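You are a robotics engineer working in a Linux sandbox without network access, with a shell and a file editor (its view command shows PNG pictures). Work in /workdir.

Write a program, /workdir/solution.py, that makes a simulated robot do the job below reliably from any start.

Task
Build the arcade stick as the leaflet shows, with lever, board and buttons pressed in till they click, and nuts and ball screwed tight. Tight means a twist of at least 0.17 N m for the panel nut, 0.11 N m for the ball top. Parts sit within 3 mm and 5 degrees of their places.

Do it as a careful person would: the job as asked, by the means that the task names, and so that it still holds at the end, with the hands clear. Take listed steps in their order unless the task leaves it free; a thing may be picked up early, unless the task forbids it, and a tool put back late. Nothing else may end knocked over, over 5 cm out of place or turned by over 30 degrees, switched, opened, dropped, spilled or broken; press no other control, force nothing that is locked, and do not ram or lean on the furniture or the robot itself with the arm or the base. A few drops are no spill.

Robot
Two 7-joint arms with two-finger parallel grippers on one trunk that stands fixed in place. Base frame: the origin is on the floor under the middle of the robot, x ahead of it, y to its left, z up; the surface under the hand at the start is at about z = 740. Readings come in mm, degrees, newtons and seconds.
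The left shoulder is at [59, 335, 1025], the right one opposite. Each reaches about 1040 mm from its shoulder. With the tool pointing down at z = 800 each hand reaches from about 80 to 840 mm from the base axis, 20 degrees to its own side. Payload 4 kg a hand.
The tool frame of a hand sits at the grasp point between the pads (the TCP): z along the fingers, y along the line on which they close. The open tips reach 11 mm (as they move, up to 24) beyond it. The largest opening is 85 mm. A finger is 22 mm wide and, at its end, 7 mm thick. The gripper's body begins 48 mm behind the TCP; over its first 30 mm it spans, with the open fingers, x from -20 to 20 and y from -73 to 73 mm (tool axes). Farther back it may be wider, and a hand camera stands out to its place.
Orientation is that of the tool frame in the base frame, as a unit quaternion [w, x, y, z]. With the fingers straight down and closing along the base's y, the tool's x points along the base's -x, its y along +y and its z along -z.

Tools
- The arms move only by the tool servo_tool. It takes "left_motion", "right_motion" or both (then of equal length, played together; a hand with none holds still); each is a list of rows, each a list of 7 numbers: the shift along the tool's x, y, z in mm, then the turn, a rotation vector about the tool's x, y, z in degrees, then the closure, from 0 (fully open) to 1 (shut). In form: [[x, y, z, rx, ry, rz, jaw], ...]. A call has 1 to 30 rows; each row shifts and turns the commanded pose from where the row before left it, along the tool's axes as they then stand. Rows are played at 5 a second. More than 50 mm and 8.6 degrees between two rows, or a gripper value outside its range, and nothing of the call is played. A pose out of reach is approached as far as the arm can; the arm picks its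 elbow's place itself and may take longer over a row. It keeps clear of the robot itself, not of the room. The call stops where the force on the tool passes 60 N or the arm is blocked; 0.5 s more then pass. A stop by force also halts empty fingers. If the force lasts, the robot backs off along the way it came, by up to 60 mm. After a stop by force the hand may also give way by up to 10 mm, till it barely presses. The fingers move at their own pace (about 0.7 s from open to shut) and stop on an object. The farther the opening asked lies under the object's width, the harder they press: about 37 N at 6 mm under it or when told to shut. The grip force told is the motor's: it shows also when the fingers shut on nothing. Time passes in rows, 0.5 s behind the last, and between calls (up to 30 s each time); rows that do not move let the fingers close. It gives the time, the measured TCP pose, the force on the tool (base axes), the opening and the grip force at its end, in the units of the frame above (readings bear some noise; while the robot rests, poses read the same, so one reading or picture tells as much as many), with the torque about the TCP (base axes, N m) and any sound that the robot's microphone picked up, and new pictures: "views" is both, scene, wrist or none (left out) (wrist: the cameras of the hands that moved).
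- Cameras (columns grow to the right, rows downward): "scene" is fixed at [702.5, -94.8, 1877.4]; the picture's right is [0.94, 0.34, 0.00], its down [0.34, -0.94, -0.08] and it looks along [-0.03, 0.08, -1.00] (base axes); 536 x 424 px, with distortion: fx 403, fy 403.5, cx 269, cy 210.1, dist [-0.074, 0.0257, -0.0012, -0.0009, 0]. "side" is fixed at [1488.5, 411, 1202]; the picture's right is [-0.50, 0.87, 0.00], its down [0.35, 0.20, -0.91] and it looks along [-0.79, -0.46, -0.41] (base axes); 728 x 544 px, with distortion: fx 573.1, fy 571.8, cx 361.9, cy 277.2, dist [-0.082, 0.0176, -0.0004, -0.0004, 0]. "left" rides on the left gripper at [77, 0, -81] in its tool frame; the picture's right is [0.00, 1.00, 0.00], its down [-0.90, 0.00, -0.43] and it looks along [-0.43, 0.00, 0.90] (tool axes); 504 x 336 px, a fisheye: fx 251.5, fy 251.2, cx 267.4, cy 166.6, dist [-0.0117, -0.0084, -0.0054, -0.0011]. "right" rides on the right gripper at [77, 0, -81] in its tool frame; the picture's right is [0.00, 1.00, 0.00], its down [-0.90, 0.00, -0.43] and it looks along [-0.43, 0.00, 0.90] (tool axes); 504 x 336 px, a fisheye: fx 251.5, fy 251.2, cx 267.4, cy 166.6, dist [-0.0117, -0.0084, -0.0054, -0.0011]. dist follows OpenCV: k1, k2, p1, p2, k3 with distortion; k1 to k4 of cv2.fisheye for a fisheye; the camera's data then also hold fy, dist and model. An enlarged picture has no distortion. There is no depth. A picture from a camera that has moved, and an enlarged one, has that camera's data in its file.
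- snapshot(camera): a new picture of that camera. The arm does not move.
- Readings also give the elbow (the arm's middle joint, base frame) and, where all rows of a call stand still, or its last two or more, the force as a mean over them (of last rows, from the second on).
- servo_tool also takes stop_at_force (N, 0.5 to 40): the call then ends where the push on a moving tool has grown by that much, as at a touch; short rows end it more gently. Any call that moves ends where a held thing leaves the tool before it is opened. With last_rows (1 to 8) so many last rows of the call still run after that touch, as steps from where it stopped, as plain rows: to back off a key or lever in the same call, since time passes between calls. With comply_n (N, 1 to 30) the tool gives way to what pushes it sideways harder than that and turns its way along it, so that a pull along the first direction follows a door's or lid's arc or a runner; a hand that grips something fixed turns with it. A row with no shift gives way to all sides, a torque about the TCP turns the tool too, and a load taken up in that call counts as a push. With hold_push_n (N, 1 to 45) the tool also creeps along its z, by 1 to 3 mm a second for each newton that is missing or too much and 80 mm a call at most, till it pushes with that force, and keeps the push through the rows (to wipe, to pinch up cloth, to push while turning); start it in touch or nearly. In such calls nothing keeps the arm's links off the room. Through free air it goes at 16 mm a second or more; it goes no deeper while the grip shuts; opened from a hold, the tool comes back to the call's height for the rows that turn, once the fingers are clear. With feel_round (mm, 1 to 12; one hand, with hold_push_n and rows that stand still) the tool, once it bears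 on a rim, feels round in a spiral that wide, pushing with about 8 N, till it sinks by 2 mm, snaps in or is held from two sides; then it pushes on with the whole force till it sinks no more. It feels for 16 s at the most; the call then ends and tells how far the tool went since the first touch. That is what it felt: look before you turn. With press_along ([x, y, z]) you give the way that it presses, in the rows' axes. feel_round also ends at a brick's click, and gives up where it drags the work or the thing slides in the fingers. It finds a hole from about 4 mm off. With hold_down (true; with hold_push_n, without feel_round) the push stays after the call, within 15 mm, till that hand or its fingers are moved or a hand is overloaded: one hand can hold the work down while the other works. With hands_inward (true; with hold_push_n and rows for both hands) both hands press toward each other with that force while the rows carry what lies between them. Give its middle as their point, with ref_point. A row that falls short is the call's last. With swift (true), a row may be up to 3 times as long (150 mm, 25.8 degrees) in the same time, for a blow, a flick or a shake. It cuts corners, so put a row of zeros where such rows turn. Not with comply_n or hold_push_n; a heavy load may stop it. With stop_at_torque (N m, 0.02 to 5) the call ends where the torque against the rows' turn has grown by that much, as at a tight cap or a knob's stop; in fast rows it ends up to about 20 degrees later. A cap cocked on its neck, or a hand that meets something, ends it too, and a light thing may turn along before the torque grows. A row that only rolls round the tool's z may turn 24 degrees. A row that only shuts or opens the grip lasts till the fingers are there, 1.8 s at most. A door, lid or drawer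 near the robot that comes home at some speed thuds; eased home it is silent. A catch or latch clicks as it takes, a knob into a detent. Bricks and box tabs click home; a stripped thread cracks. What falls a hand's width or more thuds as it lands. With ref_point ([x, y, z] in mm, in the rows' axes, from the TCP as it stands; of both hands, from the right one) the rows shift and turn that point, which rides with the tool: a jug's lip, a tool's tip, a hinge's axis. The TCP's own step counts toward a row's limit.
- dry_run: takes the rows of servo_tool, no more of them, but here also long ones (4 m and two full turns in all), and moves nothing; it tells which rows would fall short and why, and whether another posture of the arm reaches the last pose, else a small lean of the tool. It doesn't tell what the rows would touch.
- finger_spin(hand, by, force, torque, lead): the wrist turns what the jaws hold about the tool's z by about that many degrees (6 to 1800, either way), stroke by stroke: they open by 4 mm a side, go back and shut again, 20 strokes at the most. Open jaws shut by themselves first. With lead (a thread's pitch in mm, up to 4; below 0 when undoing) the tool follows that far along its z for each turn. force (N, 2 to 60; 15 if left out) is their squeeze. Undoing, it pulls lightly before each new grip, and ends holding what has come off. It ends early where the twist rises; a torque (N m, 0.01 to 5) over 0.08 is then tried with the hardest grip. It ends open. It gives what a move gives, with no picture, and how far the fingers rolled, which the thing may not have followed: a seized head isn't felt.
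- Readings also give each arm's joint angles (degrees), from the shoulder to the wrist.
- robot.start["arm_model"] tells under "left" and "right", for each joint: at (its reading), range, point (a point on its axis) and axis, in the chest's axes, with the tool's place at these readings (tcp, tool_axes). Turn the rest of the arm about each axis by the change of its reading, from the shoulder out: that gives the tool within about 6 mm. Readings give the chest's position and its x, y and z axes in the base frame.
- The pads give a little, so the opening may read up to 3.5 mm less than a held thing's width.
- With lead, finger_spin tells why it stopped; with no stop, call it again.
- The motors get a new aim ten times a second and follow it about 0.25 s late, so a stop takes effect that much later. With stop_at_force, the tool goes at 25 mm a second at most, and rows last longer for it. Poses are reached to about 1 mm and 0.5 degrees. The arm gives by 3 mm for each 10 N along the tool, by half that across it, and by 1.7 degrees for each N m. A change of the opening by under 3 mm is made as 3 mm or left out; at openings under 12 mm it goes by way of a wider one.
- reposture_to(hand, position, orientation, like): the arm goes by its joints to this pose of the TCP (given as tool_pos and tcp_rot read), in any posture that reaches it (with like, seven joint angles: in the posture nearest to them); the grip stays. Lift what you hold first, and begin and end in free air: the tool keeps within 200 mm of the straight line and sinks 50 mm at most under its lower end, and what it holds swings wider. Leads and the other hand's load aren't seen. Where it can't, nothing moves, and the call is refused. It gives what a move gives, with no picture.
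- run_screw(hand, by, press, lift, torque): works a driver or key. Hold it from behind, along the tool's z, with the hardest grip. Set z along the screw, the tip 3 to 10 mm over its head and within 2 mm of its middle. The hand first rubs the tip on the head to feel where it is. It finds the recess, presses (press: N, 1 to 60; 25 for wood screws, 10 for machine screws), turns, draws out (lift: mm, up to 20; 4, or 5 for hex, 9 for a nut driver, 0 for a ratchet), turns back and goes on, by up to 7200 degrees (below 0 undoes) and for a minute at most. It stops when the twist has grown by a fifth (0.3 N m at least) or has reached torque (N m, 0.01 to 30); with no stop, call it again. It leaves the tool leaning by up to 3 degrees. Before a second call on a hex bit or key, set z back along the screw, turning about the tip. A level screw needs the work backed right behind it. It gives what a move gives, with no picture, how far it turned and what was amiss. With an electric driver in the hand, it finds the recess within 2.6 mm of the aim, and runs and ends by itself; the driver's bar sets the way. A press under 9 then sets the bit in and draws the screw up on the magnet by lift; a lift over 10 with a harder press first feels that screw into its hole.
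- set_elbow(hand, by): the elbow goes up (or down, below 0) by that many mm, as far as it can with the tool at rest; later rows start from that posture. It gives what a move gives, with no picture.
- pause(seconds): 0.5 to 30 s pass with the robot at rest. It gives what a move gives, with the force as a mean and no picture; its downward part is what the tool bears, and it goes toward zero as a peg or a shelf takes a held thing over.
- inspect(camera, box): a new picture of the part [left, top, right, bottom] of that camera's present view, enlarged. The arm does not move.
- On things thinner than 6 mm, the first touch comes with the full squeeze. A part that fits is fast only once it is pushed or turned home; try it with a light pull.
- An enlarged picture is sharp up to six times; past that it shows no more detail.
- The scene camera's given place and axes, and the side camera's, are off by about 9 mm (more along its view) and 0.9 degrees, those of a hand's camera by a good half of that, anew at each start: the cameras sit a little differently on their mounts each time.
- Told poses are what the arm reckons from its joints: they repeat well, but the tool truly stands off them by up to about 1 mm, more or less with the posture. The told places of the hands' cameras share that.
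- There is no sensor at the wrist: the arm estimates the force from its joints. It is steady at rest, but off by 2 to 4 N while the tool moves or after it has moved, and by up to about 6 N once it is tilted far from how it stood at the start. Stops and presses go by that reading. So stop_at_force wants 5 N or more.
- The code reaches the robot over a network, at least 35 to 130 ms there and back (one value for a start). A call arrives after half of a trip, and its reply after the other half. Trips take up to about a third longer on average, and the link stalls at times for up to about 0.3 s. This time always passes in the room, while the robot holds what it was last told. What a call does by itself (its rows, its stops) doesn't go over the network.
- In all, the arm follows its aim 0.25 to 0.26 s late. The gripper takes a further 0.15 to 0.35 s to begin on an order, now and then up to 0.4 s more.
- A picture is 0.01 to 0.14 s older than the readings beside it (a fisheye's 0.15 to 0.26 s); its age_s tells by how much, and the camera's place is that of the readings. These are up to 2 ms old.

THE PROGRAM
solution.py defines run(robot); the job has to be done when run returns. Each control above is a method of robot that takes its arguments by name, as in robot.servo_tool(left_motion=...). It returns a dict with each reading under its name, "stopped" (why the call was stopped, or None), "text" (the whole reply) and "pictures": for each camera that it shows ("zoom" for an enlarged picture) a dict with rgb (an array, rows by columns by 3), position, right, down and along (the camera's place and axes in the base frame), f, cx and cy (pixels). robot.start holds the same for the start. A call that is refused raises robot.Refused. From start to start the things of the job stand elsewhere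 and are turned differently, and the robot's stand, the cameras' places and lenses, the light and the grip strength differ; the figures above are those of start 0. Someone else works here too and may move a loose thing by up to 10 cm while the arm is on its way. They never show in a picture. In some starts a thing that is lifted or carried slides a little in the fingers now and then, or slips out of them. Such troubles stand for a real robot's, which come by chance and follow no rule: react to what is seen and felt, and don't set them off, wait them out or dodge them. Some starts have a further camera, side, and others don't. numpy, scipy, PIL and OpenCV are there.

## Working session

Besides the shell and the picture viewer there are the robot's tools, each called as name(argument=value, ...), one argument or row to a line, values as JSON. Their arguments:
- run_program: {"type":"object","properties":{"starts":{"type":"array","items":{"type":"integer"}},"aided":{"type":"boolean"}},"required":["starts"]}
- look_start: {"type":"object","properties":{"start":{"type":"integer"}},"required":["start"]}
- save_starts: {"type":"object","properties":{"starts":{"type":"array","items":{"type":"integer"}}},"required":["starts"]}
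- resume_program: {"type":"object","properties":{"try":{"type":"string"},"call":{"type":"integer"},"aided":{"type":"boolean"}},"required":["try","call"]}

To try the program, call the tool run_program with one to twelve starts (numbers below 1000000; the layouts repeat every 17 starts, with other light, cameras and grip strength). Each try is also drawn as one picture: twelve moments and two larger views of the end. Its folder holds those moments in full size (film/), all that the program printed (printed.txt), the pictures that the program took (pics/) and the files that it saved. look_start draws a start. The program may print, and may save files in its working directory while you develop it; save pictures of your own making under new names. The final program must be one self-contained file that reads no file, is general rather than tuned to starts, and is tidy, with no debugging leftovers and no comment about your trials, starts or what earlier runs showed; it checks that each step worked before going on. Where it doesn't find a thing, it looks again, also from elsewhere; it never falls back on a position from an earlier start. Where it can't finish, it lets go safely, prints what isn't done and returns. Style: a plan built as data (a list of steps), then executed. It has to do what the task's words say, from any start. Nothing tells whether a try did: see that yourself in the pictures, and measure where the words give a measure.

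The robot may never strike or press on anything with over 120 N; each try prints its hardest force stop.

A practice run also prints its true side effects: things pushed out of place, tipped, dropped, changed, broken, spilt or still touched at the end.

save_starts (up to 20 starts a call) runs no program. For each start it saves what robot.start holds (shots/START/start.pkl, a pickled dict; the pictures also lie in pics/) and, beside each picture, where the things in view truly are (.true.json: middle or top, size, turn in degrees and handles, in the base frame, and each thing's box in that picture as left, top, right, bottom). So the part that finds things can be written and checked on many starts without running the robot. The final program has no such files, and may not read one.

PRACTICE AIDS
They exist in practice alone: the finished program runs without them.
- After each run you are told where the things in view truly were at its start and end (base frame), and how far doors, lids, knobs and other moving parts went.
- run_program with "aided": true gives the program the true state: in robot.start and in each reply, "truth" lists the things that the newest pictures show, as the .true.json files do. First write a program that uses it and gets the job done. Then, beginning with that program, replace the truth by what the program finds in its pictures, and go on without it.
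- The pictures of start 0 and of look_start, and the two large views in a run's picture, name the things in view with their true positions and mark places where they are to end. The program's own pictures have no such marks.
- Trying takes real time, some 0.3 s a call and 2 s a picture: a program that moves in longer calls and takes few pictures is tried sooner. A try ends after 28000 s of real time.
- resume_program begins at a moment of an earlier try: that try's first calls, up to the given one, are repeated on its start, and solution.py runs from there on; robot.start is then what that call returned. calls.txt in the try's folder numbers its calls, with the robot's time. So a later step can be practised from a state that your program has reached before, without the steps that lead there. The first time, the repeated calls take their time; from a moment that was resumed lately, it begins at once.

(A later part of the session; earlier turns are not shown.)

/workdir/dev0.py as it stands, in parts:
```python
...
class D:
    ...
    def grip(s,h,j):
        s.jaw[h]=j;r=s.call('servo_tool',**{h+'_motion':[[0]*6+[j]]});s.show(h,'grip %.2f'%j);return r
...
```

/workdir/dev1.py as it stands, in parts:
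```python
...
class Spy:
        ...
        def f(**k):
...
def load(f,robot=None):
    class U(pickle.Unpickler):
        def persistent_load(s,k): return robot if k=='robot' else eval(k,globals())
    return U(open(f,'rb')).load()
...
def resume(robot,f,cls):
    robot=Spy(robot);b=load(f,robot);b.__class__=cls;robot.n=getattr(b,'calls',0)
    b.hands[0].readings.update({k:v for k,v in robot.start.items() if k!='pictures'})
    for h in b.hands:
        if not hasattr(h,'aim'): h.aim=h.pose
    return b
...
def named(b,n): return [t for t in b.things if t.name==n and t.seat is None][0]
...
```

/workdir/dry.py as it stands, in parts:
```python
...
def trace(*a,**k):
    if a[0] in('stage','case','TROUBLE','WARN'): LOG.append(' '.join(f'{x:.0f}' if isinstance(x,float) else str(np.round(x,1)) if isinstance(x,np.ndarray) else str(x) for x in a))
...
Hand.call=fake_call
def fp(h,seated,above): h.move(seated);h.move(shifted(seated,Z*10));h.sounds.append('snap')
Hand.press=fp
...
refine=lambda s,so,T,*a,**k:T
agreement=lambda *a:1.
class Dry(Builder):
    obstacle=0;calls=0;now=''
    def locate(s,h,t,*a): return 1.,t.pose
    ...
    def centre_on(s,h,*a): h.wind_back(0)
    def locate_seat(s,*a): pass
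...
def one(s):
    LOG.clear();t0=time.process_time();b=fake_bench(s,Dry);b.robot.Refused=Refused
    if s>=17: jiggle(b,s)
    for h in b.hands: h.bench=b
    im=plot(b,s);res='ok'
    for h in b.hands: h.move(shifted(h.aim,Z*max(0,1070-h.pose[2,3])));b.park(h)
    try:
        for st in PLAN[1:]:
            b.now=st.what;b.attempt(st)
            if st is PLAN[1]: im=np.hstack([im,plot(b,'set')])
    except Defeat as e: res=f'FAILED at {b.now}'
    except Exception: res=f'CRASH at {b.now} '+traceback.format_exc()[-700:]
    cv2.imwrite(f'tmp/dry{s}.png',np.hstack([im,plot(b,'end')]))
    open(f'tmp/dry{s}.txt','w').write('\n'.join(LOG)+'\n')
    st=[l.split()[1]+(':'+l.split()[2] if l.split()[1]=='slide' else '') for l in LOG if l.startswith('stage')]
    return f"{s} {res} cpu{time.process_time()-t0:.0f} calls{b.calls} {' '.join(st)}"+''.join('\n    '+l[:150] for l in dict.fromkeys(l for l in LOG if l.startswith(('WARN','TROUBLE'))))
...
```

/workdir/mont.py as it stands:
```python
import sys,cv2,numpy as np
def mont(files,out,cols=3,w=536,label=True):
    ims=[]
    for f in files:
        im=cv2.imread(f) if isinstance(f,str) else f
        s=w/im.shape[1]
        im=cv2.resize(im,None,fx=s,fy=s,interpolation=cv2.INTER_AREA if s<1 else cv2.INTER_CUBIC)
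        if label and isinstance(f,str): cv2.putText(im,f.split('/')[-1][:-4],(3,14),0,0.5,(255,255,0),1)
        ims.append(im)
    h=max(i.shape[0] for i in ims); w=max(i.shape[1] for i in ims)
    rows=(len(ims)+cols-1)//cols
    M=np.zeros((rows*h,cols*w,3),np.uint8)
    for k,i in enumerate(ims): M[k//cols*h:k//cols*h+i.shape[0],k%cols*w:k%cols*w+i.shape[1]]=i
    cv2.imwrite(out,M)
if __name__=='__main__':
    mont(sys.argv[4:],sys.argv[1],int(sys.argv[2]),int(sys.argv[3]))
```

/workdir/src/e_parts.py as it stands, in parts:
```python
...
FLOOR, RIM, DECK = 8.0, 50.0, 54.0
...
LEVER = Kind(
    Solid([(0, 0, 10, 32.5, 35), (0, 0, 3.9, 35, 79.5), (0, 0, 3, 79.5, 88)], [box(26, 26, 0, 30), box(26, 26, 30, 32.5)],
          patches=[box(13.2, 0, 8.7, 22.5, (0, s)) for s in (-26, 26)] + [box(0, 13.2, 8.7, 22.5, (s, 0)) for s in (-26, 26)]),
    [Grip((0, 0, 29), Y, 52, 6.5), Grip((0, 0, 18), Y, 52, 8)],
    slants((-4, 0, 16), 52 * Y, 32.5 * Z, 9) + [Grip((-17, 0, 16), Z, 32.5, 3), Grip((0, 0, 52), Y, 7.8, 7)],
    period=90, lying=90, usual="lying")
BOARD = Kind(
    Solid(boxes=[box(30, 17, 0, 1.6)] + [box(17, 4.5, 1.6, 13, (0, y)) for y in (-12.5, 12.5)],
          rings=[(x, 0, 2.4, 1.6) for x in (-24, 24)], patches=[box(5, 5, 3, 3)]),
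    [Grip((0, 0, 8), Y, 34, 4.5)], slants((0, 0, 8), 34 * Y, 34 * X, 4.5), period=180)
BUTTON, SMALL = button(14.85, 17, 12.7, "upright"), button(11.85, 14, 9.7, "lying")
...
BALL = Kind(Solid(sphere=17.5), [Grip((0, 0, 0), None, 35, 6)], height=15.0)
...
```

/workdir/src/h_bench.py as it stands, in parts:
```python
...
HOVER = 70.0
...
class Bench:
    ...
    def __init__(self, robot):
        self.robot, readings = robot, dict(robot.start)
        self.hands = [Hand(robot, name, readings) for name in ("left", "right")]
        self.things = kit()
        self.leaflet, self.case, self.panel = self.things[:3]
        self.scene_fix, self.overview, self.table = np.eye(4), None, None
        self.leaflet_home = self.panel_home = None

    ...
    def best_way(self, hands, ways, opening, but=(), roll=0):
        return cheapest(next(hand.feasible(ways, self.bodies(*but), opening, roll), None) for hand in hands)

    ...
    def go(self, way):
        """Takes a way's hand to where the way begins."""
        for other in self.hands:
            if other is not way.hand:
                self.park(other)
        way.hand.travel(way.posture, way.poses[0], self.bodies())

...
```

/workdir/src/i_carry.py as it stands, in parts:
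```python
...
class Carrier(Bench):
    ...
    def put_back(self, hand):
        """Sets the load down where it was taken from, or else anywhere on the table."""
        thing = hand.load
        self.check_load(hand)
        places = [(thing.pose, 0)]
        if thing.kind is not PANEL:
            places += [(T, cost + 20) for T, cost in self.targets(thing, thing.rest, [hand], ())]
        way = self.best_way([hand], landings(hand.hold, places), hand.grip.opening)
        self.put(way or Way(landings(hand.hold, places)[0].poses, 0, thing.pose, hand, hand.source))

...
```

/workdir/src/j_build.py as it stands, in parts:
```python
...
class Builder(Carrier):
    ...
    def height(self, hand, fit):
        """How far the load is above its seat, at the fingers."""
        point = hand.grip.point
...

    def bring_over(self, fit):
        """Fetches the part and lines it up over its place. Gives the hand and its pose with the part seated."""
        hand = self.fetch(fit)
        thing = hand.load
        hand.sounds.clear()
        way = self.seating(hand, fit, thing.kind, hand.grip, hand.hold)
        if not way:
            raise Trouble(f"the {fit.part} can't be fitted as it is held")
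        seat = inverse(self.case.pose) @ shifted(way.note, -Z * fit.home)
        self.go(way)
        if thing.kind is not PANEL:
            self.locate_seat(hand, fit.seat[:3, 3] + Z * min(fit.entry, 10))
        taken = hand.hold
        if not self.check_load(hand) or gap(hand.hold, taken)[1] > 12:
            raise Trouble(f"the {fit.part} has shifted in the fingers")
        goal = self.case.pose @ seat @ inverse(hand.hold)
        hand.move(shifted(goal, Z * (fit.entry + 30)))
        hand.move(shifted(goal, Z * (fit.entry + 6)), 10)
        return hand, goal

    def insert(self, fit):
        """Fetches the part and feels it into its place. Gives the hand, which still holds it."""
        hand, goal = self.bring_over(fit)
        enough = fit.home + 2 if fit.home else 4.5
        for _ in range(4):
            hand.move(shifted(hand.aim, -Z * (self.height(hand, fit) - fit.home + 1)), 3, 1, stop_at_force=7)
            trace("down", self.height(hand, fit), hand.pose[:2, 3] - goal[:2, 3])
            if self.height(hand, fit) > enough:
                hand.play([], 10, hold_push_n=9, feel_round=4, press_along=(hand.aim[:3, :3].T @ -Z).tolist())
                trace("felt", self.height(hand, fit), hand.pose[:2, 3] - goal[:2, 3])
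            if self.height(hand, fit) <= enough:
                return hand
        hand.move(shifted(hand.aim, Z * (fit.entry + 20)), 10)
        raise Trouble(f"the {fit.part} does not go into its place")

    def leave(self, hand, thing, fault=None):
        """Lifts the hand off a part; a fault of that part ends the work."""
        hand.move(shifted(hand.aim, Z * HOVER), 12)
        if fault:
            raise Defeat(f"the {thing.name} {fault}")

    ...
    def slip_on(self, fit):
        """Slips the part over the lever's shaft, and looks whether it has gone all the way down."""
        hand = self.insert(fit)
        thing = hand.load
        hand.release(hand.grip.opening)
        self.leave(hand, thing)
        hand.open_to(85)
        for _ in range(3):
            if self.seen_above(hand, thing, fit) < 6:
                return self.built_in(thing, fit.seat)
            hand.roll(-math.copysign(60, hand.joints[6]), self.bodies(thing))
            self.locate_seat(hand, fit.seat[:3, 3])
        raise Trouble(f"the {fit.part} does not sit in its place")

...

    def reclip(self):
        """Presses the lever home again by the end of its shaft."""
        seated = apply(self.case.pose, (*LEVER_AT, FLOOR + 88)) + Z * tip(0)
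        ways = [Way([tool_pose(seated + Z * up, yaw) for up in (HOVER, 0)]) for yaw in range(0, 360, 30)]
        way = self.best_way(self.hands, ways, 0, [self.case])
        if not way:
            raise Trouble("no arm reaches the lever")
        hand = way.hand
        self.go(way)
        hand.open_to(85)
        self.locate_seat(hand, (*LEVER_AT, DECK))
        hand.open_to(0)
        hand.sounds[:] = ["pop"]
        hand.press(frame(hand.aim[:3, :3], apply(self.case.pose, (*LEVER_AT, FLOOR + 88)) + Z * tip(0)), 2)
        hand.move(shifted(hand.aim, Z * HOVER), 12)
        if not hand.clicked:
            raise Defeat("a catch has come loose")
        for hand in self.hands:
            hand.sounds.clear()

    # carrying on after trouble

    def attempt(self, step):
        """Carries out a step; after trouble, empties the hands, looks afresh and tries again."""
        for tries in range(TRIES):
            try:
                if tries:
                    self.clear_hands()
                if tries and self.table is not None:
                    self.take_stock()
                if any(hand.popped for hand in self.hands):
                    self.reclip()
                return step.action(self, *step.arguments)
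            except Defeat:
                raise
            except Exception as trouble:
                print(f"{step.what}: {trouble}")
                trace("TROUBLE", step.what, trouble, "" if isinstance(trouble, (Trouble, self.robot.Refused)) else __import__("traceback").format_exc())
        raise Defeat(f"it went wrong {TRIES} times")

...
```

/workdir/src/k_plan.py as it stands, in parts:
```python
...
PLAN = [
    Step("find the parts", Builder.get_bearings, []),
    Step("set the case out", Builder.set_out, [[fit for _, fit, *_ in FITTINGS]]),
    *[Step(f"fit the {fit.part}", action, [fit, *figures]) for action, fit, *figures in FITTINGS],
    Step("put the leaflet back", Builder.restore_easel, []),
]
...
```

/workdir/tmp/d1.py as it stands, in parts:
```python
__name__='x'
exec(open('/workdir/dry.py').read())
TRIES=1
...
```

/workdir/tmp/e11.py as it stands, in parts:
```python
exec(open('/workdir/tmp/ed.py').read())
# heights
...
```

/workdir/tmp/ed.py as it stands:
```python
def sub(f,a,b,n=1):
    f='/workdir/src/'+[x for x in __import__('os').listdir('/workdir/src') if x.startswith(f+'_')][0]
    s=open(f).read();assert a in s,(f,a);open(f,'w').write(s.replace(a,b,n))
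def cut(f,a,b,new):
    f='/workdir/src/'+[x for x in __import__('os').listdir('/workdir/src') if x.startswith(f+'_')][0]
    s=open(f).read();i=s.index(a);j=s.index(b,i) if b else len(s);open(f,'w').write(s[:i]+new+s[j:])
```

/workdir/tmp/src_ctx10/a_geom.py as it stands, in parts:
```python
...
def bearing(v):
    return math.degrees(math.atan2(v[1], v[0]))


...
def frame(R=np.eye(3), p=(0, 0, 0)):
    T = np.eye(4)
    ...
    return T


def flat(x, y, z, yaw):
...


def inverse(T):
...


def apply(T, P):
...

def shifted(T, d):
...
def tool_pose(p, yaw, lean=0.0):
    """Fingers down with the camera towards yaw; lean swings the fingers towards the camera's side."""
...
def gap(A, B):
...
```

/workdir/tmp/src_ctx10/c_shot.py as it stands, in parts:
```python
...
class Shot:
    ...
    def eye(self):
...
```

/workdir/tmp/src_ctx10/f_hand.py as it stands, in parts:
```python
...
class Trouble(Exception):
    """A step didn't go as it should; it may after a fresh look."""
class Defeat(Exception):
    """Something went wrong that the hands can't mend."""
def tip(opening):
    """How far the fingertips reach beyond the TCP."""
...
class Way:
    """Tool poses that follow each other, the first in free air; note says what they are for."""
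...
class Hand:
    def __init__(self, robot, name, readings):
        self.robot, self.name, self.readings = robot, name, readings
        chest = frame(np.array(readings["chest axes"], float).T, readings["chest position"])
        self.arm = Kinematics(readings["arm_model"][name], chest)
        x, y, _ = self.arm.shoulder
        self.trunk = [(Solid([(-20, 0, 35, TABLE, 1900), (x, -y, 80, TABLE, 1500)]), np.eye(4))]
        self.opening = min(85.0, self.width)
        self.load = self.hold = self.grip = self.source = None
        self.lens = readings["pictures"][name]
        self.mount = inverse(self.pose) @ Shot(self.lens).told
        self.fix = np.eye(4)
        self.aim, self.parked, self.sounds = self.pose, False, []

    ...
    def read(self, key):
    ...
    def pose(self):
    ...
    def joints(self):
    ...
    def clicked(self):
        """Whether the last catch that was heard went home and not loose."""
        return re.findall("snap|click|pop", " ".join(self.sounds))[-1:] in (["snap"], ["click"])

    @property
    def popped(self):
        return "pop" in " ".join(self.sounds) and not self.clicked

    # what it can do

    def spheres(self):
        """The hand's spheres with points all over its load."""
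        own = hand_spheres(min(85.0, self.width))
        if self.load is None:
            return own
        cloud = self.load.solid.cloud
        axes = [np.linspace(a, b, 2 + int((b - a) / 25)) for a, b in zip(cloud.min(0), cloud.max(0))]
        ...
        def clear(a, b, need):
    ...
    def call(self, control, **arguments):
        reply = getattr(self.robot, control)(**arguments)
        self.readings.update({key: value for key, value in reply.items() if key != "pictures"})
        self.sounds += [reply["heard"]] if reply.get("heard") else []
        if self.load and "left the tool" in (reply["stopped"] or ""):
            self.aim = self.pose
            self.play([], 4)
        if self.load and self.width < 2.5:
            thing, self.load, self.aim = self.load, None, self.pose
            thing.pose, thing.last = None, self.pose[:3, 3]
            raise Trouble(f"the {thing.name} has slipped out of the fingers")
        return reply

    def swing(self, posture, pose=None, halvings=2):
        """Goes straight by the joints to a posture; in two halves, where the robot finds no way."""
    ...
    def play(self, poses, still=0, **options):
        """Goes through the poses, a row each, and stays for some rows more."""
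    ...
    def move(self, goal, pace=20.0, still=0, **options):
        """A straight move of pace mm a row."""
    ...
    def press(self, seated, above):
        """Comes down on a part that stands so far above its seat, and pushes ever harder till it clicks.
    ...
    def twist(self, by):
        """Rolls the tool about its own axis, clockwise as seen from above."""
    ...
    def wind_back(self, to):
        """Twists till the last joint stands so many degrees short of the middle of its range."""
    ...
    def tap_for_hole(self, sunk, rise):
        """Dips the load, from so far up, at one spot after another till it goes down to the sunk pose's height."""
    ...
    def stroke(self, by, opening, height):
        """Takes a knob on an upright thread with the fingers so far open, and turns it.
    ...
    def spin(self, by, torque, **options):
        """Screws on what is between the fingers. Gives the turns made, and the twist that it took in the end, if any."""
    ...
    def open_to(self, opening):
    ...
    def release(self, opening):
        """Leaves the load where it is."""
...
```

```bash
cd /workdir && cat > tmp/e12.py <<'E'
exec(open('/workdir/tmp/ed.py').read())
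sub('f','self.aim, self.parked, self.sounds = self.pose, False, []','self.aim, self.parked, self.sounds, self.catches = self.pose, False, [], 0')
cut('f','''        return re.findall("snap''','    # what it can do','''        return bool(self.sounds) and not self.popped

    @property
    def popped(self):
        return self.sounds[-1:] == ["pop"]

''')
sub('f','''        self.sounds += [reply["heard"]] if reply.get("heard") else []
''','''        for sound in re.findall("snap|click|pop", reply.get("heard") or ""):
            self.sounds.append(sound)
            self.catches += -1 if sound == "pop" else 1
''')
sub('j','''        hand.sounds.clear()
        way = self.seating''','''        thing = hand.load
        way = self.seating''')
sub('j','''        thing = hand.load
        thing = hand.load
''','''        thing, self.last_seat = hand.load, fit.seat
        hand.sounds.clear()
''')
cut('j','    def insert(','    def leave(','''    def insert(self, fit, tapping=False):
        """Fetches the part and feels it into its place, by sliding or by tapping. Gives the hand, which still holds it."""
        hand, goal = self.bring_over(fit)
        enough = fit.home + 2 if fit.home else 4.5
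        for _ in range(4):
            hand.move(shifted(hand.aim, -Z * (self.height(hand, fit) - fit.home + 1)), 3, 1, stop_at_force=7)
            trace("down", self.height(hand, fit), hand.pose[:2, 3] - goal[:2, 3])
            if self.height(hand, fit) > enough:
                if not tapping:
                    hand.play([], 10, hold_push_n=9, feel_round=4, press_along=(hand.aim[:3, :3].T @ -Z).tolist())
                elif not hand.tap_for_hole(shifted(hand.pose, -Z * 3), 6):
                    break
                trace("felt", self.height(hand, fit), hand.pose[:2, 3] - goal[:2, 3])
            if self.height(hand, fit) <= enough:
                return hand
        hand.move(shifted(hand.aim, Z * (fit.entry + 20)), 10)
        raise Trouble(f"the {fit.part} does not go into its place")

''')
sub('j','''gone all the way down."""
        hand = self.insert(fit)''','''gone all the way down."""
        hand = self.insert(fit, tapping=True)''')
sub('j','''        hand = self.insert(fit)
        thing, above = hand.load, self.height(hand, fit)
        hand.release(hand.grip.opening)
        for _ in range(3):''','''        hand = self.insert(fit)
        thing, above = hand.load, max(self.height(hand, fit), fit.home - 2)
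        if not hand.clicked:
            hand.move(shifted(hand.aim, Z * (above - self.height(hand, fit))), 3)
        hand.release(hand.grip.opening)
        for _ in range(3):''')
cut('j','    def reclip(','    # carrying on','''    def press_home(self, thing):
        """Presses on the top of a clipped part: a button's plunger, or the end of the lever's shaft."""
        top = apply(thing.seat, Z * (thing.solid.cloud[:, 2].max() + 1 + tip(0)))
        ways = [Way([tool_pose(apply(self.case.pose, top) + Z * up, yaw) for up in (HOVER, 0)]) for yaw in range(0, 360, 30)]
        way = self.best_way(self.hands, ways, 0)
        if not way:
            raise Trouble(f"no arm reaches the {thing.name}")
        hand = way.hand
        self.go(way)
        hand.open_to(85)
        self.locate_seat(hand, (*top[:2], DECK))
        hand.open_to(0)
        hand.sounds.clear()
        hand.press(frame(hand.aim[:3, :3], apply(self.case.pose, top)), 2)
        self.leave(hand, thing)

    def reclip(self):
        """Where a catch was heard to come loose, presses on the clipped parts, the nearest first, till it is home again."""
        clipped = [t for t in self.things if t.seat is not None and t.kind in (LEVER, BOARD, BUTTON, SMALL)]
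        clipped.sort(key=lambda thing: gap(thing.seat, self.last_seat)[0])
        queue = 2 * [thing for thing in clipped if thing.kind is not BOARD]
        while sum(hand.catches for hand in self.hands) < len(clipped):
            if not queue:
                raise Defeat("a catch has come loose")
            self.press_home(queue.pop(0))

''')
sub('j','''                if any(hand.popped for hand in self.hands):
                    self.reclip()
''','''                self.reclip()
''')
sub('h','self.leaflet_home = self.panel_home = None','self.leaflet_home = self.panel_home = self.last_seat = None')
E
python3 tmp/e12.py
python3 - <<'E'
s=open('/workdir/dry.py').read()
s=s.replace("h.sounds.append('snap')","h.sounds.append('snap');h.catches+=1")
s=s.replace("agreement=lambda *a:1.","agreement=lambda *a:1.\nPROP=[]\nsearch=lambda sh,so,poses,*a:[(1.,poses[PROP.pop() if PROP else 0])]")
s=s.replace("            b.now=st.what;b.attempt(st)","            if os.environ.get('MEAN'):\n                if st is PLAN[4]: PROP.append(3)\n                if st in (PLAN[3],PLAN[5],PLAN[9],PLAN[16],PLAN[17],PLAN[19]) if False else any(st is PLAN[i] for i in (3,5,9,16,17,19)): b.hands[0].catches-=1\n            b.now=st.what;b.attempt(st)")
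open('/workdir/dry.py','w').write(s)
E
grep -n 'import' devlib.py | head -3; grep -n '^11[0-5][0-9] \|^## [tb]' runs/054_start115/log.txt | awk -F: '$1>1380 && $1<1500' | cut -d: -f2- | cut -c1-150 | grep -v ' g0\.[0-9]  $' | head -40; grep '^115[0-5] ' runs/054_start115/log.txt | cut -c1-150
```

```text
1:import glob,json,pickle,os,sys,time
3:from mont import mont
## tap [0. 0. 0.] [ 0.58 -0.24 3.3 ] [0.2 0.5 4.7]
## tap [0. 0. 0.] [ 0.08 -0.34 3.1 ] [-0.4 -0.6 5.9]
## tap [0.13 0.22 0. ] [-0.32 0.46 2.6 ] [-0.7 0.7 7. ]
## tap [0.32 0.38 0. ] [0.98 0.26 3.3 ] [ 0.4 -1.2 5. ]
## tap [0.32 0.38 0. ] [-0.12 0.26 2.7 ] [-0.3 0.2 6. ]
## tap [-0.47 -0.17 0. ] [-0.82 0.26 0.2 ] [1.1 0.5 1. ]
1102 tNone inspect camera=left box=[195, 133, 339, 277] pic194
## built ball 0.96 [-1.47 0.64 3.4 ] [] v126
1107 t2634.1 servo_tool left=4r[0.0,0.0,0.0,0.0,0.0,80.0]j0.60 -> l [641.6,231.7,862.6] F[-3.9,-1.0,-2.6] M[0.05,-0.13,-0.01] w34.4 g1.3  
1108 t2634.9 servo_tool left=1r[0.0,-0.5,0.0,0.0,0.0,0.0]j0.60 -> l [641.7,231.9,862.9] F[-4.0,-1.2,-2.2] M[0.05,-0.13,-0.01] w34.4 g1.0  
1110 t2637.2 servo_tool left=1r[0.0,-0.5,0.0,0.0,0.0,0.0]j0.60 -> l [642.4,232.0,863.5] F[0.8,-0.5,2.5] M[-0.1,0.05,-0.18] w34.4 g1.3  
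1111 t2639.1 servo_tool left=4r[0.0,0.0,0.0,-0.0,-0.0,80.0]j0.60 -> l [641.7,231.6,863.8] F[1.2,-2.3,0.9] M[-0.08,0.36,0.13] w34.7 g1.5  
1112 t2639.9 servo_tool left=1r[0.0,0.2,0.0,0.0,0.0,0.0]j0.60 -> l [641.7,231.9,863.6] F[1.0,-1.1,0.7] M[-0.13,0.24,0.11] w34.7 g1.5  
1114 t2642.7 servo_tool left=1r[-0.0,0.3,0.0,0.0,0.0,0.0]j0.60 -> l [642.1,232.3,863.4] F[1.0,-1.4,1.5] M[-0.02,0.26,-0.04] w34.7 g1.7  
1119 t2652.0 servo_tool left=4r[0.0,0.0,0.0,0.0,-0.0,80.0]j0.60 -> l [642.2,232.8,862.6] F[1.8,-0.1,0.8] M[-0.11,0.18,-0.12] w34.7 g1.0  
1142 t2688.2 servo_tool left=1r[0.0,0.0,0.0,0.0,0.0,0.0]j0.60 -> l [641.6,232.5,860.8] F[0.7,-0.6,0.3] M[0.02,0.08,-0.02] w34.7 g2.1  
1145 t2692.1 servo_tool left=4r[0.0,0.0,0.0,-0.0,-0.0,80.0]j0.60 -> l [641.3,232.7,860.9] F[-0.1,-0.5,1.3] M[-0.29,0.18,-0.15] w33.9 g1.8  
1146 t2692.9 servo_tool left=1r[0.0,-0.1,0.0,0.0,0.0,0.0]j0.60 -> l [641.2,232.6,860.8] F[0.4,0.4,1.4] M[-0.24,0.17,-0.18] w34.4 g1.7  
1147 t2694.9 servo_tool left=4r[0.0,0.0,0.0,-0.0,0.0,80.0]j0.60 -> l [641.5,232.3,861.0] F[-1.9,0.3,2.9] M[-0.29,-0.18,0.04] w34.4 g2.7  
1148 t2695.7 servo_tool left=1r[0.0,0.0,0.0,0.0,0.0,0.0]j0.60 -> l [641.5,232.3,860.9] F[-1.4,0.2,3.1] M[-0.29,-0.2,0.04] w34.4 g2.7  
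1149 t2697.7 servo_tool left=4r[0.0,0.0,0.0,0.0,0.0,80.0]j0.60 -> l [641.6,232.2,860.8] F[1.6,0.2,-0.2] M[-0.35,0.29,-0.07] w34.4 g1.9  
1150 t2698.4 servo_tool left=1r[0.0,-0.0,0.0,0.0,0.0,0.0]j0.60 -> l [641.6,232.2,860.7] F[1.4,0.3,-0.7] M[-0.36,0.3,-0.09] w34.4 g1.4  
1155 tNone inspect camera=left box=[205, 151, 331, 277] pic195
1150 t2698.4 servo_tool left=1r[0.0,-0.0,0.0,0.0,0.0,0.0]j0.60 -> l [641.6,232.2,860.7] F[1.4,0.3,-0.7] M[-0.36,0.3,-0.09] w34.4 g1.4  
1151 t2699.6 servo_tool left=1r[0.0,0.0,0.0,0.0,0.0,0.0]j0.42 -> l [641.5,232.2,860.7] F[1.5,0.5,-0.6] M[-0.35,0.32,-0.07] w49.3 g0.1  
1152 t2702.3 servo_tool left=7r[0.0,0.0,0.0,0.0,-0.0,-160.3]j0.42 -> l [641.7,232.6,861.1] F[1.7,-0.8,2.2] M[0.01,0.14,0.07] w49.3 g0.1  
1153 t2703.1 servo_tool left=1r[0.0,0.0,0.9,-0.0,0.0,-0.0]j0.42 -> l [642.0,232.2,859.6] F[0.7,-0.5,0.0] M[0.02,0.1,0.02] w49.3 g0.0  
1154 t2703.9 servo_tool left=1r[0.0,0.0,0.0,0.0,0.0,0.0]j0.42 -> l [642.1,232.4,859.8] F[0.7,-0.5,0.0] M[0.02,0.1,0.03] w49.3 g0.0  
1155 tNone inspect camera=left box=[205, 151, 331, 277] pic195
```

```bash
cd /workdir && grep -B1 '^1150 ' runs/054_start115/log.txt | head -1; cat > tmp/x0.py <<'E'
exec(open('/workdir/dev1.py').read())
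KEEP=False
def setup(robot):
    b=resume(robot,'/workdir/runs/054_start115/s19.pkl',Builder);h=b.hands[0]
    for k in b.hands: k.catches=0;k.sounds=[]
    ball=named(b,'ball');shot,items=load('/workdir/runs/054_start115/v125.pkl')
    hold=inverse(shot.blockers[0][1])@items[0][1]
    h.aim=tool_pose(AIM,bearing(h.pose[:3,0]));h.opening=49;h.grip=BALL.grips[0];h.parked=False
    trace('hold',hold[:3,3],h.pose[:3,3])
    return b,h,ball,hold
def ok(h):
    h.open_to(49);h.play([],6)
    if h.sounds: trace('SOUNDS',h.sounds)
    bad=h.popped;h.sounds.clear();return not bad
E
python3 - <<'E'
import re
L=open('/workdir/runs/054_start115/log.txt').read().split('\n1150 ')[0].splitlines()[-1]
open('/workdir/tmp/x0.py','a').write('AIM=(%s)\n'%','.join(re.findall(r'\[(.*?)\]',L)[0].split()))
E
grep v125 runs/054_start115/log.txt; tail -1 tmp/x0.py
cat > solution.py <<'E'
exec(open('/workdir/tmp/x0.py').read())
def run(robot):
    b,h,ball,hold=setup(robot);z=AIM[2]-.9
    for i in range(16):
        b.centre_on(h,ball,hold,z)
        h.open_to(33.9)
        t=h.spin(8,.22,force=3)[1]
        if not ok(h): return
        h.stroke(100,33.9,z)
        trace('light done',i)
        if not ok(h): return
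E
export OMP_NUM_THREADS=1 OPENBLAS_NUM_THREADS=1; (python3 dry.py "range(17)" > tmp/dryA.txt 2>&1; MEAN=1 python3 dry.py "range(17)" > tmp/dryB.txt 2>&1) > /dev/null 2>&1 &
```

```text
## stroke -0.08 0.96 1.90 [641.56 232.31 860.6 ] []
## load ball 0.93 0.34 [-0.5 -0.16 0.1 ] [ 0. -0. -0.] v125
AIM=(641.56,232.31,860.6)
```

resume_program(
  try="054_start115",
  call=1152,
)

```text
start 115: the program ran to its end; ended at 3034 s after 256 calls; force stops 0; side effects: none; picture: runs/055_start115/film.png
truly, at the start (base frame, mm): arcade stick case middle [681.0, 6.0, 773.0], turned 176.0 degrees; top panel middle [989.0, 51.0, 754.0], turned -173.0 degrees; shaft sleeve middle [487.0, -156.0, 760.0], turned -82.0 degrees; dust cover middle [368.0, 241.0, 746.0], turned 71.0 degrees; lever unit middle [967.0, -178.0, 766.0], turned 62.0 degrees; encoder board middle [818.0, -142.0, 746.0], turned 2.0 degrees; arcade button middle [575.0, -132.0, 757.0], turned -6.0 degrees; arcade button middle [373.0, 66.0, 757.0], turned -77.0 degrees; arcade button middle [423.0, -86.0, 757.0], turned -159.0 degrees; arcade button middle [489.0, -12.0, 757.0], turned -121.0 degrees; arcade button middle [437.0, 53.0, 757.0], turned 98.0 degrees; arcade button middle [403.0, -8.0, 757.0], turned 69.0 degrees; arcade button middle [572.0, 155.0, 757.0], turned -51.0 degrees; arcade button middle [262.0, -79.0, 757.0], turned -81.0 degrees; small button middle [731.0, -144.0, 753.0], turned -46.0 degrees; small button middle [316.0, -145.0, 753.0], turned -102.0 degrees
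truly, at the end (base frame, mm): arcade stick case middle [606.0, 154.0, 773.0], turned -131.0 degrees; top panel middle [607.0, 154.0, 792.0], turned -131.0 degrees; shaft sleeve middle [642.0, 232.0, 804.0], turned -19.0 degrees; dust cover middle [642.0, 232.0, 800.0], turned 66.0 degrees; lever unit middle [642.0, 232.0, 792.0], turned 48.0 degrees; encoder board middle [684.0, 180.0, 760.0], turned -131.0 degrees; arcade button middle [607.0, 180.0, 785.0], turned 75.0 degrees; arcade button middle [577.0, 206.0, 785.0], turned -30.0 degrees; arcade button middle [591.0, 142.0, 785.0], turned -109.0 degrees; arcade button middle [561.0, 168.0, 785.0], turned -159.0 degrees; arcade button middle [536.0, 139.0, 785.0], turned 117.0 degrees; arcade button middle [566.0, 113.0, 785.0], turned 118.0 degrees; arcade button middle [505.0, 114.0, 785.0], turned 24.0 degrees; arcade button middle [535.0, 88.0, 785.0], turned -61.0 degrees; small button middle [637.0, 103.0, 785.0], turned -102.0 degrees; small button middle [612.0, 74.0, 785.0], turned 75.0 degrees
```

```bash
cd /workdir; grep '^## \(spun\|SOUNDS\|centre\|hold\)' runs/055_start115/log.txt | cut -c4-70 | tr '\n' '|'; echo; cat tmp/dryA.txt | cut -c1-150; cut -c1-150 tmp/dryB.txt | grep -v 'does not lie true' | cut -c1-110
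```

```text
hold [-0.28 -0.16 15.5 ] [641.9 232.5 861.2]|centre 0.96 [-0.61 -1.  -0.65] v001|spun 8.00  []|centre 0.07 [-0.36 -0.15 -0.63] v002|spun 8.00  []|centre 0.06 [-0.18 -0.11 -0.69] v003|spun 8.00  []|centre -0.09 [ 0.12 0.11 -1.55] v004|spun 8.00  []|centre -0.45 [-0.38 0.39 -1.59] v005|spun 8.00  []|centre 0.20 [-0.16 -0.24 -0.98] v006|spun 8.00  []|centre -0.04 [ 0.44 0.16 -2.05] v007|spun 8.00  []|centre 0.16 [-0.15 -0.21 -2.18] v008|spun 0.00 the twist at the wrist rose to the torque asked for []|centre 0.54 [-0.09 -0.58 -2.2 ] v009|spun 0.00 the twist at the wrist rose to the torque asked for []|centre -0.72 [ 0.35 0.82 -2.11] v010|spun 0.00 the twist at the wrist rose to the torque asked for []|SOUNDS ['pop']|
0 ok cpu12 calls534 nut small yellow small slide:case lever lever slide:leaflet board small slide:leaflet
1 ok cpu15 calls540 blue small slide:case slide:leaflet lever lever board small small ball slide:leaflet
2 ok cpu10 calls511 slide:case lever lever board nut yellow small small
3 ok cpu13 calls548 ball slide:case slide:leaflet lever lever board nut small small small slide:leaflet
4 ok cpu11 calls554 dust yellow slide:case slide:leaflet lever lever board red green small small slide:leaflet
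5 ok cpu11 calls535 small blue slide:case lever lever board green small ball
6 ok cpu10 calls495 small slide:case lever lever board small
7 ok cpu10 calls502 slide:case lever board small small sleeve ball
8 ok cpu13 calls510 slide:case lever lever board small small small small
9 ok cpu16 calls550 red slide:case slide:leaflet lever lever board yellow small small small slide:leaflet
10 ok cpu11 calls487 sleeve small slide:case lever slide:leaflet board small slide:leaflet
11 ok cpu10 calls501 small slide:case lever lever board small
12 ok cpu12 calls511 small slide:case slide:leaflet lever lever board nut small slide:leaflet
13 ok cpu15 calls537 nut blue green slide:case lever lever board small small small
14 ok cpu13 calls528 green blue slide:case slide:leaflet lever lever board small small slide:leaflet
15 ok cpu13 calls525 red blue slide:case lever board small small small
16 ok cpu19 calls550 small green slide:case slide:leaflet lever lever small small small small slide:leaflet
0 FAILED at fit the panel cpu8 calls219 nut small yellow small slide:case lever lever slide:leaflet board
    WARN reposture refused fit the panel
    TROUBLE fit the panel no 
1 FAILED at fit the panel cpu10 calls188 blue small slide:case slide:leaflet lever lever board
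    WARN reposture refused fit the panel
    TROUBLE fit the panel no 
3 FAILED at fit the panel cpu7 calls175 ball slide:case slide:leaflet lever lever board
    WARN reposture refused fit the panel
    TROUBLE fit the panel no 
2 ok cpu10 calls582 slide:case lever lever board nut yellow small small
4 FAILED at fit the panel cpu7 calls184 dust yellow slide:case slide:leaflet lever lever board
    WARN reposture refused fit the panel
    TROUBLE fit the panel no 
5 FAILED at fit the panel cpu7 calls192 small blue slide:case lever lever board
    WARN reposture refused fit the panel
    TROUBLE fit the panel no 
6 FAILED at fit the panel cpu6 calls167 small slide:case lever lever board
    WARN reposture refused fit the panel
    TROUBLE fit the panel no 
7 FAILED at fit the panel cpu6 calls136 slide:case lever board
    WARN reposture refused fit the panel
    TROUBLE fit the panel no 
8 FAILED at fit the panel cpu6 calls149 slide:case lever lever board
    WARN reposture refused fit the panel
    TROUBLE fit the panel no 
9 FAILED at fit the panel cpu8 calls175 red slide:case slide:leaflet lever lever board
    WARN reposture refused fit the panel
    TROUBLE fit the panel no 
10 FAILED at fit the panel cpu7 calls161 sleeve small slide:case lever slide:leaflet board
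    WARN reposture refused fit the panel
    TROUBLE fit the panel no 
11 FAILED at fit the panel cpu6 calls184 small slide:case lever lever board
    WARN reposture refused fit the panel
    TROUBLE fit the panel no 
12 FAILED at fit the panel cpu8 calls174 small slide:case slide:leaflet lever lever board
    WARN reposture refused fit the panel
    TROUBLE fit the panel no 
13 FAILED at fit the panel cpu8 calls200 nut blue green slide:case lever lever board
    WARN reposture refused fit the panel
    TROUBLE fit the panel no 
14 FAILED at fit the panel cpu8 calls191 green blue slide:case slide:leaflet lever lever board
    WARN reposture refused fit the panel
    TROUBLE fit the panel no 
15 FAILED at fit the panel cpu7 calls170 red blue slide:case lever board
    WARN reposture refused fit the panel
    TROUBLE fit the panel no 
16 ok cpu21 calls618 small green slide:case slide:leaflet lever lever small small small small slide:leaflet
```

```bash
cd /workdir && grep '^## \(stroke\|light\)' runs/055_start115/log.txt | awk '/light/{print ""} /stroke/{printf "%s/%s/%s%s ", $3,$4,$5,($0~/pop/?"POP":"")}'; cat > solution.py <<'E'
exec(open('/workdir/tmp/x0.py').read())
def run(robot):
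    b,h,ball,hold=setup(robot);z=AIM[2]-.9;n=0
    for i in range(40):
        b.centre_on(h,ball,hold,z)
        h.open_to(34.3)
        n+=h.spin(8,.22,force=3)[1]>0
        if not ok(h) or n>12: return
        h.stroke(70,34.3,z)
        trace('light done',i)
        if not ok(h): return
E
```

```text
-0.14/1.50/1.30 0.09/0.05/1.30 0.13/0.86/0.70 0.26/-1.08/1.20 
-0.14/0.64/1.90 0.01/2.16/2.20 0.04/0.22/1.50 0.04/0.14/1.80 
0.10/1.00/1.20 -0.28/0.83/1.10 -0.11/0.29/1.20 -0.10/-1.57/1.40 
0.23/1.20/0.80 0.20/0.80/1.60 0.03/-0.32/1.30 0.03/0.27/0.90 
-0.34/1.26/1.40 -0.18/-0.47/1.00 0.11/0.45/1.20 0.15/-0.09/1.60 
-0.50/0.13/1.20 -0.08/0.47/1.10 0.10/2.60/1.90 0.16/0.40/1.60 
0.46/0.80/1.50 -0.04/0.79/1.70 -0.23/0.91/0.20 -0.25/-0.06/0.00 
0.17/4.04/2.90 -0.12/0.06/2.40 0.00/0.69/1.90 -0.17/-0.55/0.90 
0.02/3.48/1.50 0.22/-0.39/0.10 0.09/1.40/0.60 0.37/0.24/0.20 
-0.49/0.20/1.30POP 0.29/0.51/1.30POP 0.42/-0.30/0.20POP -0.35/-0.67/0.00POP 
```

resume_program(
  try="054_start115",
  call=1152,
)

```text
start 115: the program ran to its end; ended at 3196 s after 426 calls; force stops 0; side effects: none; picture: runs/056_start115/film.png
truly, at the start (base frame, mm): arcade stick case middle [681.0, 6.0, 773.0], turned 176.0 degrees; top panel middle [989.0, 51.0, 754.0], turned -173.0 degrees; shaft sleeve middle [487.0, -156.0, 760.0], turned -82.0 degrees; dust cover middle [368.0, 241.0, 746.0], turned 71.0 degrees; lever unit middle [967.0, -178.0, 766.0], turned 62.0 degrees; encoder board middle [818.0, -142.0, 746.0], turned 2.0 degrees; arcade button middle [575.0, -132.0, 757.0], turned -6.0 degrees; arcade button middle [373.0, 66.0, 757.0], turned -77.0 degrees; arcade button middle [423.0, -86.0, 757.0], turned -159.0 degrees; arcade button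 middle [489.0, -12.0, 757.0], turned -121.0 degrees; arcade button middle [437.0, 53.0, 757.0], turned 98.0 degrees; arcade button middle [403.0, -8.0, 757.0], turned 69.0 degrees; arcade button middle [572.0, 155.0, 757.0], turned -51.0 degrees; arcade button middle [262.0, -79.0, 757.0], turned -81.0 degrees; small button middle [731.0, -144.0, 753.0], turned -46.0 degrees; small button middle [316.0, -145.0, 753.0], turned -102.0 degrees
truly, at the end (base frame, mm): arcade stick case middle [606.0, 154.0, 773.0], turned -131.0 degrees; top panel middle [607.0, 154.0, 792.0], turned -131.0 degrees; shaft sleeve middle [642.0, 232.0, 804.0], turned -18.0 degrees; dust cover middle [642.0, 232.0, 800.0], turned 65.0 degrees; arcade button middle [607.0, 180.0, 785.0], turned 75.0 degrees; arcade button middle [577.0, 206.0, 785.0], turned -30.0 degrees; arcade button middle [591.0, 142.0, 785.0], turned -109.0 degrees; arcade button middle [561.0, 168.0, 785.0], turned -159.0 degrees; arcade button middle [536.0, 139.0, 785.0], turned 117.0 degrees; arcade button middle [566.0, 113.0, 785.0], turned 118.0 degrees; arcade button middle [505.0, 114.0, 785.0], turned 24.0 degrees; arcade button middle [535.0, 88.0, 785.0], turned -61.0 degrees; small button middle [637.0, 103.0, 785.0], turned -102.0 degrees; small button middle [612.0, 74.0, 785.0], turned 75.0 degrees; panel nut middle [725.0, 204.0, 800.0], turned 135.0 degrees; panel nut middle [575.0, 29.0, 800.0], turned 160.0 degrees
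```

```bash
cd /workdir && cat > tmp/xs.sh <<'E'
grep '^## ' runs/$1_*/log.txt | awk '/light/{print ""} /stroke/{printf "%s/%s%s ", $3,$5,($0~/pop/?"POP":"")} /centre/{gsub(/[][]/,"");printf "c%s z%s ",$3,$6} /spun/{printf "spun%d%s%s | ",$3,($0~/rose/?"TIGHT":""),($0~/pop/?"POP":"")} /SOUNDS/{print}'
E
sh tmp/xs.sh 056
```

```text
c0.93 z-1.09 spun8 | -0.14/0.40 0.33/0.10 -0.11/0.90 0.25/0.00 
c0.16 z-0.04 spun8 | 0.16/0.50 0.23/0.10 0.01/0.10 0.07/0.00 
c-0.53 z-1.32 spun8 | -0.01/0.70 0.15/0.20 -0.28/0.40 0.12/0.00 
c-0.50 z-1.17 spun8 | 0.05/1.60 0.19/2.00 0.07/1.40 0.03/0.80 
c0.34 z-0.94 spun8 | -0.31/0.70 -0.56/0.10 0.22/0.80 0.10/1.20 
c0.70 z-0.99 spun8 | 0.05/0.40 -0.08/0.10 -0.03/0.70 0.12/0.10 
c-0.02 z-0.63 spun8 | -0.12/0.40 -0.14/1.00 0.11/0.60 0.16/1.00 
c0.15 z-0.83 spun8 | -0.19/0.20 0.01/0.10 -0.07/0.40 -0.27/0.30 
c0.01 z-0.83 spun8 | -0.06/1.20 -0.12/0.60 0.01/0.00 0.20/1.20 
c0.92 z-1.69 spun8 | -0.22/0.00 -0.17/1.00 -0.06/1.80 0.18/1.30 
c-0.37 z-1.26 spun8 | -0.06/1.80 0.12/0.90 0.03/1.30 0.07/0.80 
c0.23 z-1.36 spun8 | 0.70/0.40 -0.11/0.30 0.24/0.00 -0.04/1.00 
c-0.91 z-1.84 spun8 | -0.19/0.40 0.48/0.10 -0.35/0.30 0.23/0.10 
c-0.25 z-1.78 spun8 | 0.14/0.10 0.09/0.00 0.35/0.10 0.25/0.50 
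c-0.18 z-1.51 spun8 | -0.22/0.10 -0.49/0.60 0.13/0.70 0.11/0.10 
c0.52 z-2.31 spun8 | 0.07/0.10 0.48/0.10 0.01/0.70 -0.08/0.10 
c-0.00 z-1.67 spun8 | 0.31/0.40 0.23/0.40 -0.31/0.80 0.70/0.00POP 
## SOUNDS ['pop']
```

```bash
cd /workdir && cat > solution.py <<'E'
exec(open('/workdir/tmp/x0.py').read())
def run(robot):
    b,h,ball,hold=setup(robot);h.move(shifted(h.aim,Z*2));h.open_to(60)
    def series(name,f,n=8):
        P=[];Q=[]
        for i in range(n+1):
            f(i);P.append(h.pose[:3,3]-AIM);Q.append(h.joints)
        P=np.array(P);d=np.diff(P,axis=0)
        trace('M',name,'rms jump',np.sqrt((d**2).mean(0)),'dq',np.abs(np.diff(Q,axis=0)).max(0),'\n## M   ',P[:,:2].round(1).tolist())
    series('roll17',lambda i:h.twist(17));h.wind_back(0)
    series('roll17again',lambda i:h.twist(17));h.wind_back(0)
    series('roll4',lambda i:h.twist(4),16);h.wind_back(0)
    series('slow17',lambda i:h.play([h.aim@flat(0,0,0,17*(k+1)/8) for k in range(8)]));h.wind_back(0)
    series('toandfro',lambda i:h.twist(17*(-1)**i));h.wind_back(0)
    q0,A=h.joints,h.aim
    series('repost',lambda i:h.swing(q0+np.eye(7)[6]*17*i*h.arm.roll_sense,A@flat(0,0,0,17*i)));h.wind_back(0)
    series('still',lambda i:h.play([],3),4)
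E
```

```text
(no output)
```

resume_program(
  try="054_start115",
  call=1152,
)

```text
start 115: the program ran to its end; ended at 2795 s after 75 calls; force stops 0; side effects: none; picture: runs/057_start115/film.png
truly, at the start (base frame, mm): arcade stick case middle [681.0, 6.0, 773.0], turned 176.0 degrees; top panel middle [989.0, 51.0, 754.0], turned -173.0 degrees; shaft sleeve middle [487.0, -156.0, 760.0], turned -82.0 degrees; dust cover middle [368.0, 241.0, 746.0], turned 71.0 degrees; lever unit middle [967.0, -178.0, 766.0], turned 62.0 degrees; encoder board middle [818.0, -142.0, 746.0], turned 2.0 degrees; arcade button middle [575.0, -132.0, 757.0], turned -6.0 degrees; arcade button middle [373.0, 66.0, 757.0], turned -77.0 degrees; arcade button middle [423.0, -86.0, 757.0], turned -159.0 degrees; arcade button middle [489.0, -12.0, 757.0], turned -121.0 degrees; arcade button middle [437.0, 53.0, 757.0], turned 98.0 degrees; arcade button middle [403.0, -8.0, 757.0], turned 69.0 degrees; arcade button middle [572.0, 155.0, 757.0], turned -51.0 degrees; arcade button middle [262.0, -79.0, 757.0], turned -81.0 degrees; small button middle [731.0, -144.0, 753.0], turned -46.0 degrees; small button middle [316.0, -145.0, 753.0], turned -102.0 degrees
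truly, at the end (base frame, mm): arcade stick case middle [606.0, 154.0, 773.0], turned -131.0 degrees; top panel middle [607.0, 154.0, 792.0], turned -131.0 degrees; shaft sleeve middle [642.0, 232.0, 805.0], turned -18.0 degrees; dust cover middle [642.0, 232.0, 800.0], turned 65.0 degrees; arcade button middle [607.0, 180.0, 785.0], turned 75.0 degrees; arcade button middle [577.0, 206.0, 785.0], turned -30.0 degrees; arcade button middle [591.0, 142.0, 785.0], turned -109.0 degrees; arcade button middle [561.0, 168.0, 785.0], turned -159.0 degrees; arcade button middle [536.0, 139.0, 785.0], turned 117.0 degrees; arcade button middle [566.0, 113.0, 785.0], turned 118.0 degrees; arcade button middle [505.0, 114.0, 785.0], turned 24.0 degrees; arcade button middle [535.0, 88.0, 785.0], turned -61.0 degrees; small button middle [637.0, 103.0, 785.0], turned -102.0 degrees; small button middle [612.0, 74.0, 785.0], turned 75.0 degrees; panel nut middle [725.0, 204.0, 800.0], turned 135.0 degrees; panel nut middle [575.0, 29.0, 800.0], turned 160.0 degrees
```

```bash
cd /workdir && grep '^## M' runs/057_*/log.txt | sed 's/, /,/g'
```

```text
## M roll17 rms jump [0.23 0.83 0.36] dq [ 7.1 5.8 14.  0.6 11.6 7. 15.5] 
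## M   [[0.5,0.3],[0.8,-0.2],[0.4,1.1],[0.5,-0.2],[0.2,-0.1],[0.2,0.8],[0.0,-0.0],[0.1,0.6],[0.0,0.4]]
## M roll17again rms jump [0.54 0.58 0.56] dq [ 6.9 5.6 13.8 0.5 11.6 6.9 16.5] 
## M   [[0.1,-0.9],[0.5,-0.1],[0.0,0.4],[0.6,-0.4],[0.8,0.1],[0.9,0.3],[-0.3,-0.1],[-0.1,0.6],[0.1,0.1]]
## M roll4 rms jump [0.09 0.62 0.25] dq [0.7 0.2 1.2 0.1 1. 0.2 4.2] 
## M   [[0.2,-0.4],[0.2,0.6],[0.1,0.4],[0.1,0.6],[0.1,0.5],[0.1,0.6],[0.1,0.6],[0.0,0.2],[0.1,-0.2],[0.2,1.1],[0.1,0.1],[0.1,-0.2],[0.2,0.7],[0.1,0.3],[0.0,0.3],[0.0,-0.0],[0.2,0.9]]
## M slow17 rms jump [0.32 0.39 0.21] dq [ 2.3 1.2 4.9 0.2 3.9 1.5 15.7] 
## M   [[0.3,0.6],[0.3,0.4],[0.2,-0.1],[-0.1,0.2],[0.1,0.6],[0.0,0.3],[0.2,0.8],[-0.3,0.5],[0.3,-0.0]]
## M toandfro rms jump [0.44 0.2 0.7 ] dq [ 3.9 4.9 12.8 0.7 10.4 6. 12. ] 
## M   [[0.0,-0.3],[0.2,-0.0],[-0.5,0.2],[0.0,-0.0],[0.6,0.3],[0.4,0.2],[0.3,0.1],[0.6,0.2],[0.1,-0.0]]
## M repost rms jump [0.14 0.45 0.35] dq [ 0.4 1.  2.1 0.1 1.7 1.2 17.6] 
## M   [[0.1,-0.1],[0.0,-0.3],[-0.3,-0.0],[-0.3,-0.5],[-0.2,0.5],[0.0,0.3],[0.0,-0.1],[-0.1,0.1],[-0.1,-0.0]]
## M still rms jump [0.09 0.05 0.05] dq [0. 0. 0. 0. 0. 0. 0.] 
## M   [[0.0,-0.2],[-0.1,-0.1],[0.0,-0.1],[-0.1,-0.1],[-0.1,-0.1]]
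```

```bash
cd /workdir && cat >> tmp/x0.py <<'E'
def wrist(h,by,q=None):
    q=(h.joints if q is None else np.r_[q[:6],h.joints[6]])+np.eye(7)[6]*by*h.arm.roll_sense
    h.swing(q,h.aim@flat(0,0,0,by))
def pr(h,n): trace('M',n,(h.pose[:3,3]-AIM).round(1),h.joints,h.readings['t'],h.read('grip_force'),h.sounds or '')
E
cat > solution.py <<'E'
exec(open('/workdir/tmp/x0.py').read())
def run(robot):
    b,h,ball,hold=setup(robot);h.move(shifted(h.aim,Z*2));h.open_to(60);pr(h,'start');q0=h.joints
    for by in (70,-70,70,-70,70,70,-280,280,-140): wrist(h,by,q0);pr(h,'fixed like')
    for by in (70,-70,70,-70): wrist(h,by);pr(h,'own like')
    for i in range(7): h.twist(17);pr(h,'twist17')
    for i in range(4): h.play([h.aim@flat(0,0,0,-8*(k+1)) for k in range(4)]);pr(h,'4x8')
    b.centre_on(h,ball,hold,AIM[2]-.9);pr(h,'centred');h.open_to(33.9);h.spin(8,.22,force=3);pr(h,'spin8')
    for i in range(3):
        b.centre_on(h,ball,hold,AIM[2]-.9);pr(h,'centred');h.open_to(33.9);h.spin(55,.22,force=3);pr(h,'spin55')
E
```

```text
(no output)
```

resume_program(
  try="054_start115",
  call=1152,
)

```text
start 115: the program ran to its end; ended at 2850 s after 63 calls; force stops 0; side effects: none; picture: runs/058_start115/film.png
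truly, at the start (base frame, mm): arcade stick case middle [681.0, 6.0, 773.0], turned 176.0 degrees; top panel middle [989.0, 51.0, 754.0], turned -173.0 degrees; shaft sleeve middle [487.0, -156.0, 760.0], turned -82.0 degrees; dust cover middle [368.0, 241.0, 746.0], turned 71.0 degrees; lever unit middle [967.0, -178.0, 766.0], turned 62.0 degrees; encoder board middle [818.0, -142.0, 746.0], turned 2.0 degrees; arcade button middle [575.0, -132.0, 757.0], turned -6.0 degrees; arcade button middle [373.0, 66.0, 757.0], turned -77.0 degrees; arcade button middle [423.0, -86.0, 757.0], turned -159.0 degrees; arcade button middle [489.0, -12.0, 757.0], turned -121.0 degrees; arcade button middle [437.0, 53.0, 757.0], turned 98.0 degrees; arcade button middle [403.0, -8.0, 757.0], turned 69.0 degrees; arcade button middle [572.0, 155.0, 757.0], turned -51.0 degrees; arcade button middle [262.0, -79.0, 757.0], turned -81.0 degrees; small button middle [731.0, -144.0, 753.0], turned -46.0 degrees; small button middle [316.0, -145.0, 753.0], turned -102.0 degrees
truly, at the end (base frame, mm): arcade stick case middle [606.0, 154.0, 773.0], turned -131.0 degrees; top panel middle [607.0, 154.0, 792.0], turned -131.0 degrees; shaft sleeve middle [642.0, 232.0, 805.0], turned -18.0 degrees; dust cover middle [642.0, 232.0, 800.0], turned 65.0 degrees; arcade button middle [607.0, 180.0, 785.0], turned 75.0 degrees; arcade button middle [577.0, 206.0, 785.0], turned -30.0 degrees; arcade button middle [591.0, 142.0, 785.0], turned -109.0 degrees; arcade button middle [561.0, 168.0, 785.0], turned -159.0 degrees; arcade button middle [536.0, 139.0, 785.0], turned 117.0 degrees; arcade button middle [566.0, 113.0, 785.0], turned 118.0 degrees; arcade button middle [505.0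, 114.0, 785.0], turned 24.0 degrees; arcade button middle [535.0, 88.0, 785.0], turned -61.0 degrees; small button middle [637.0, 103.0, 785.0], turned -102.0 degrees; small button middle [612.0, 74.0, 785.0], turned 75.0 degrees; panel nut middle [725.0, 204.0, 800.0], turned 135.0 degrees; panel nut middle [575.0, 29.0, 800.0], turned 160.0 degrees
```

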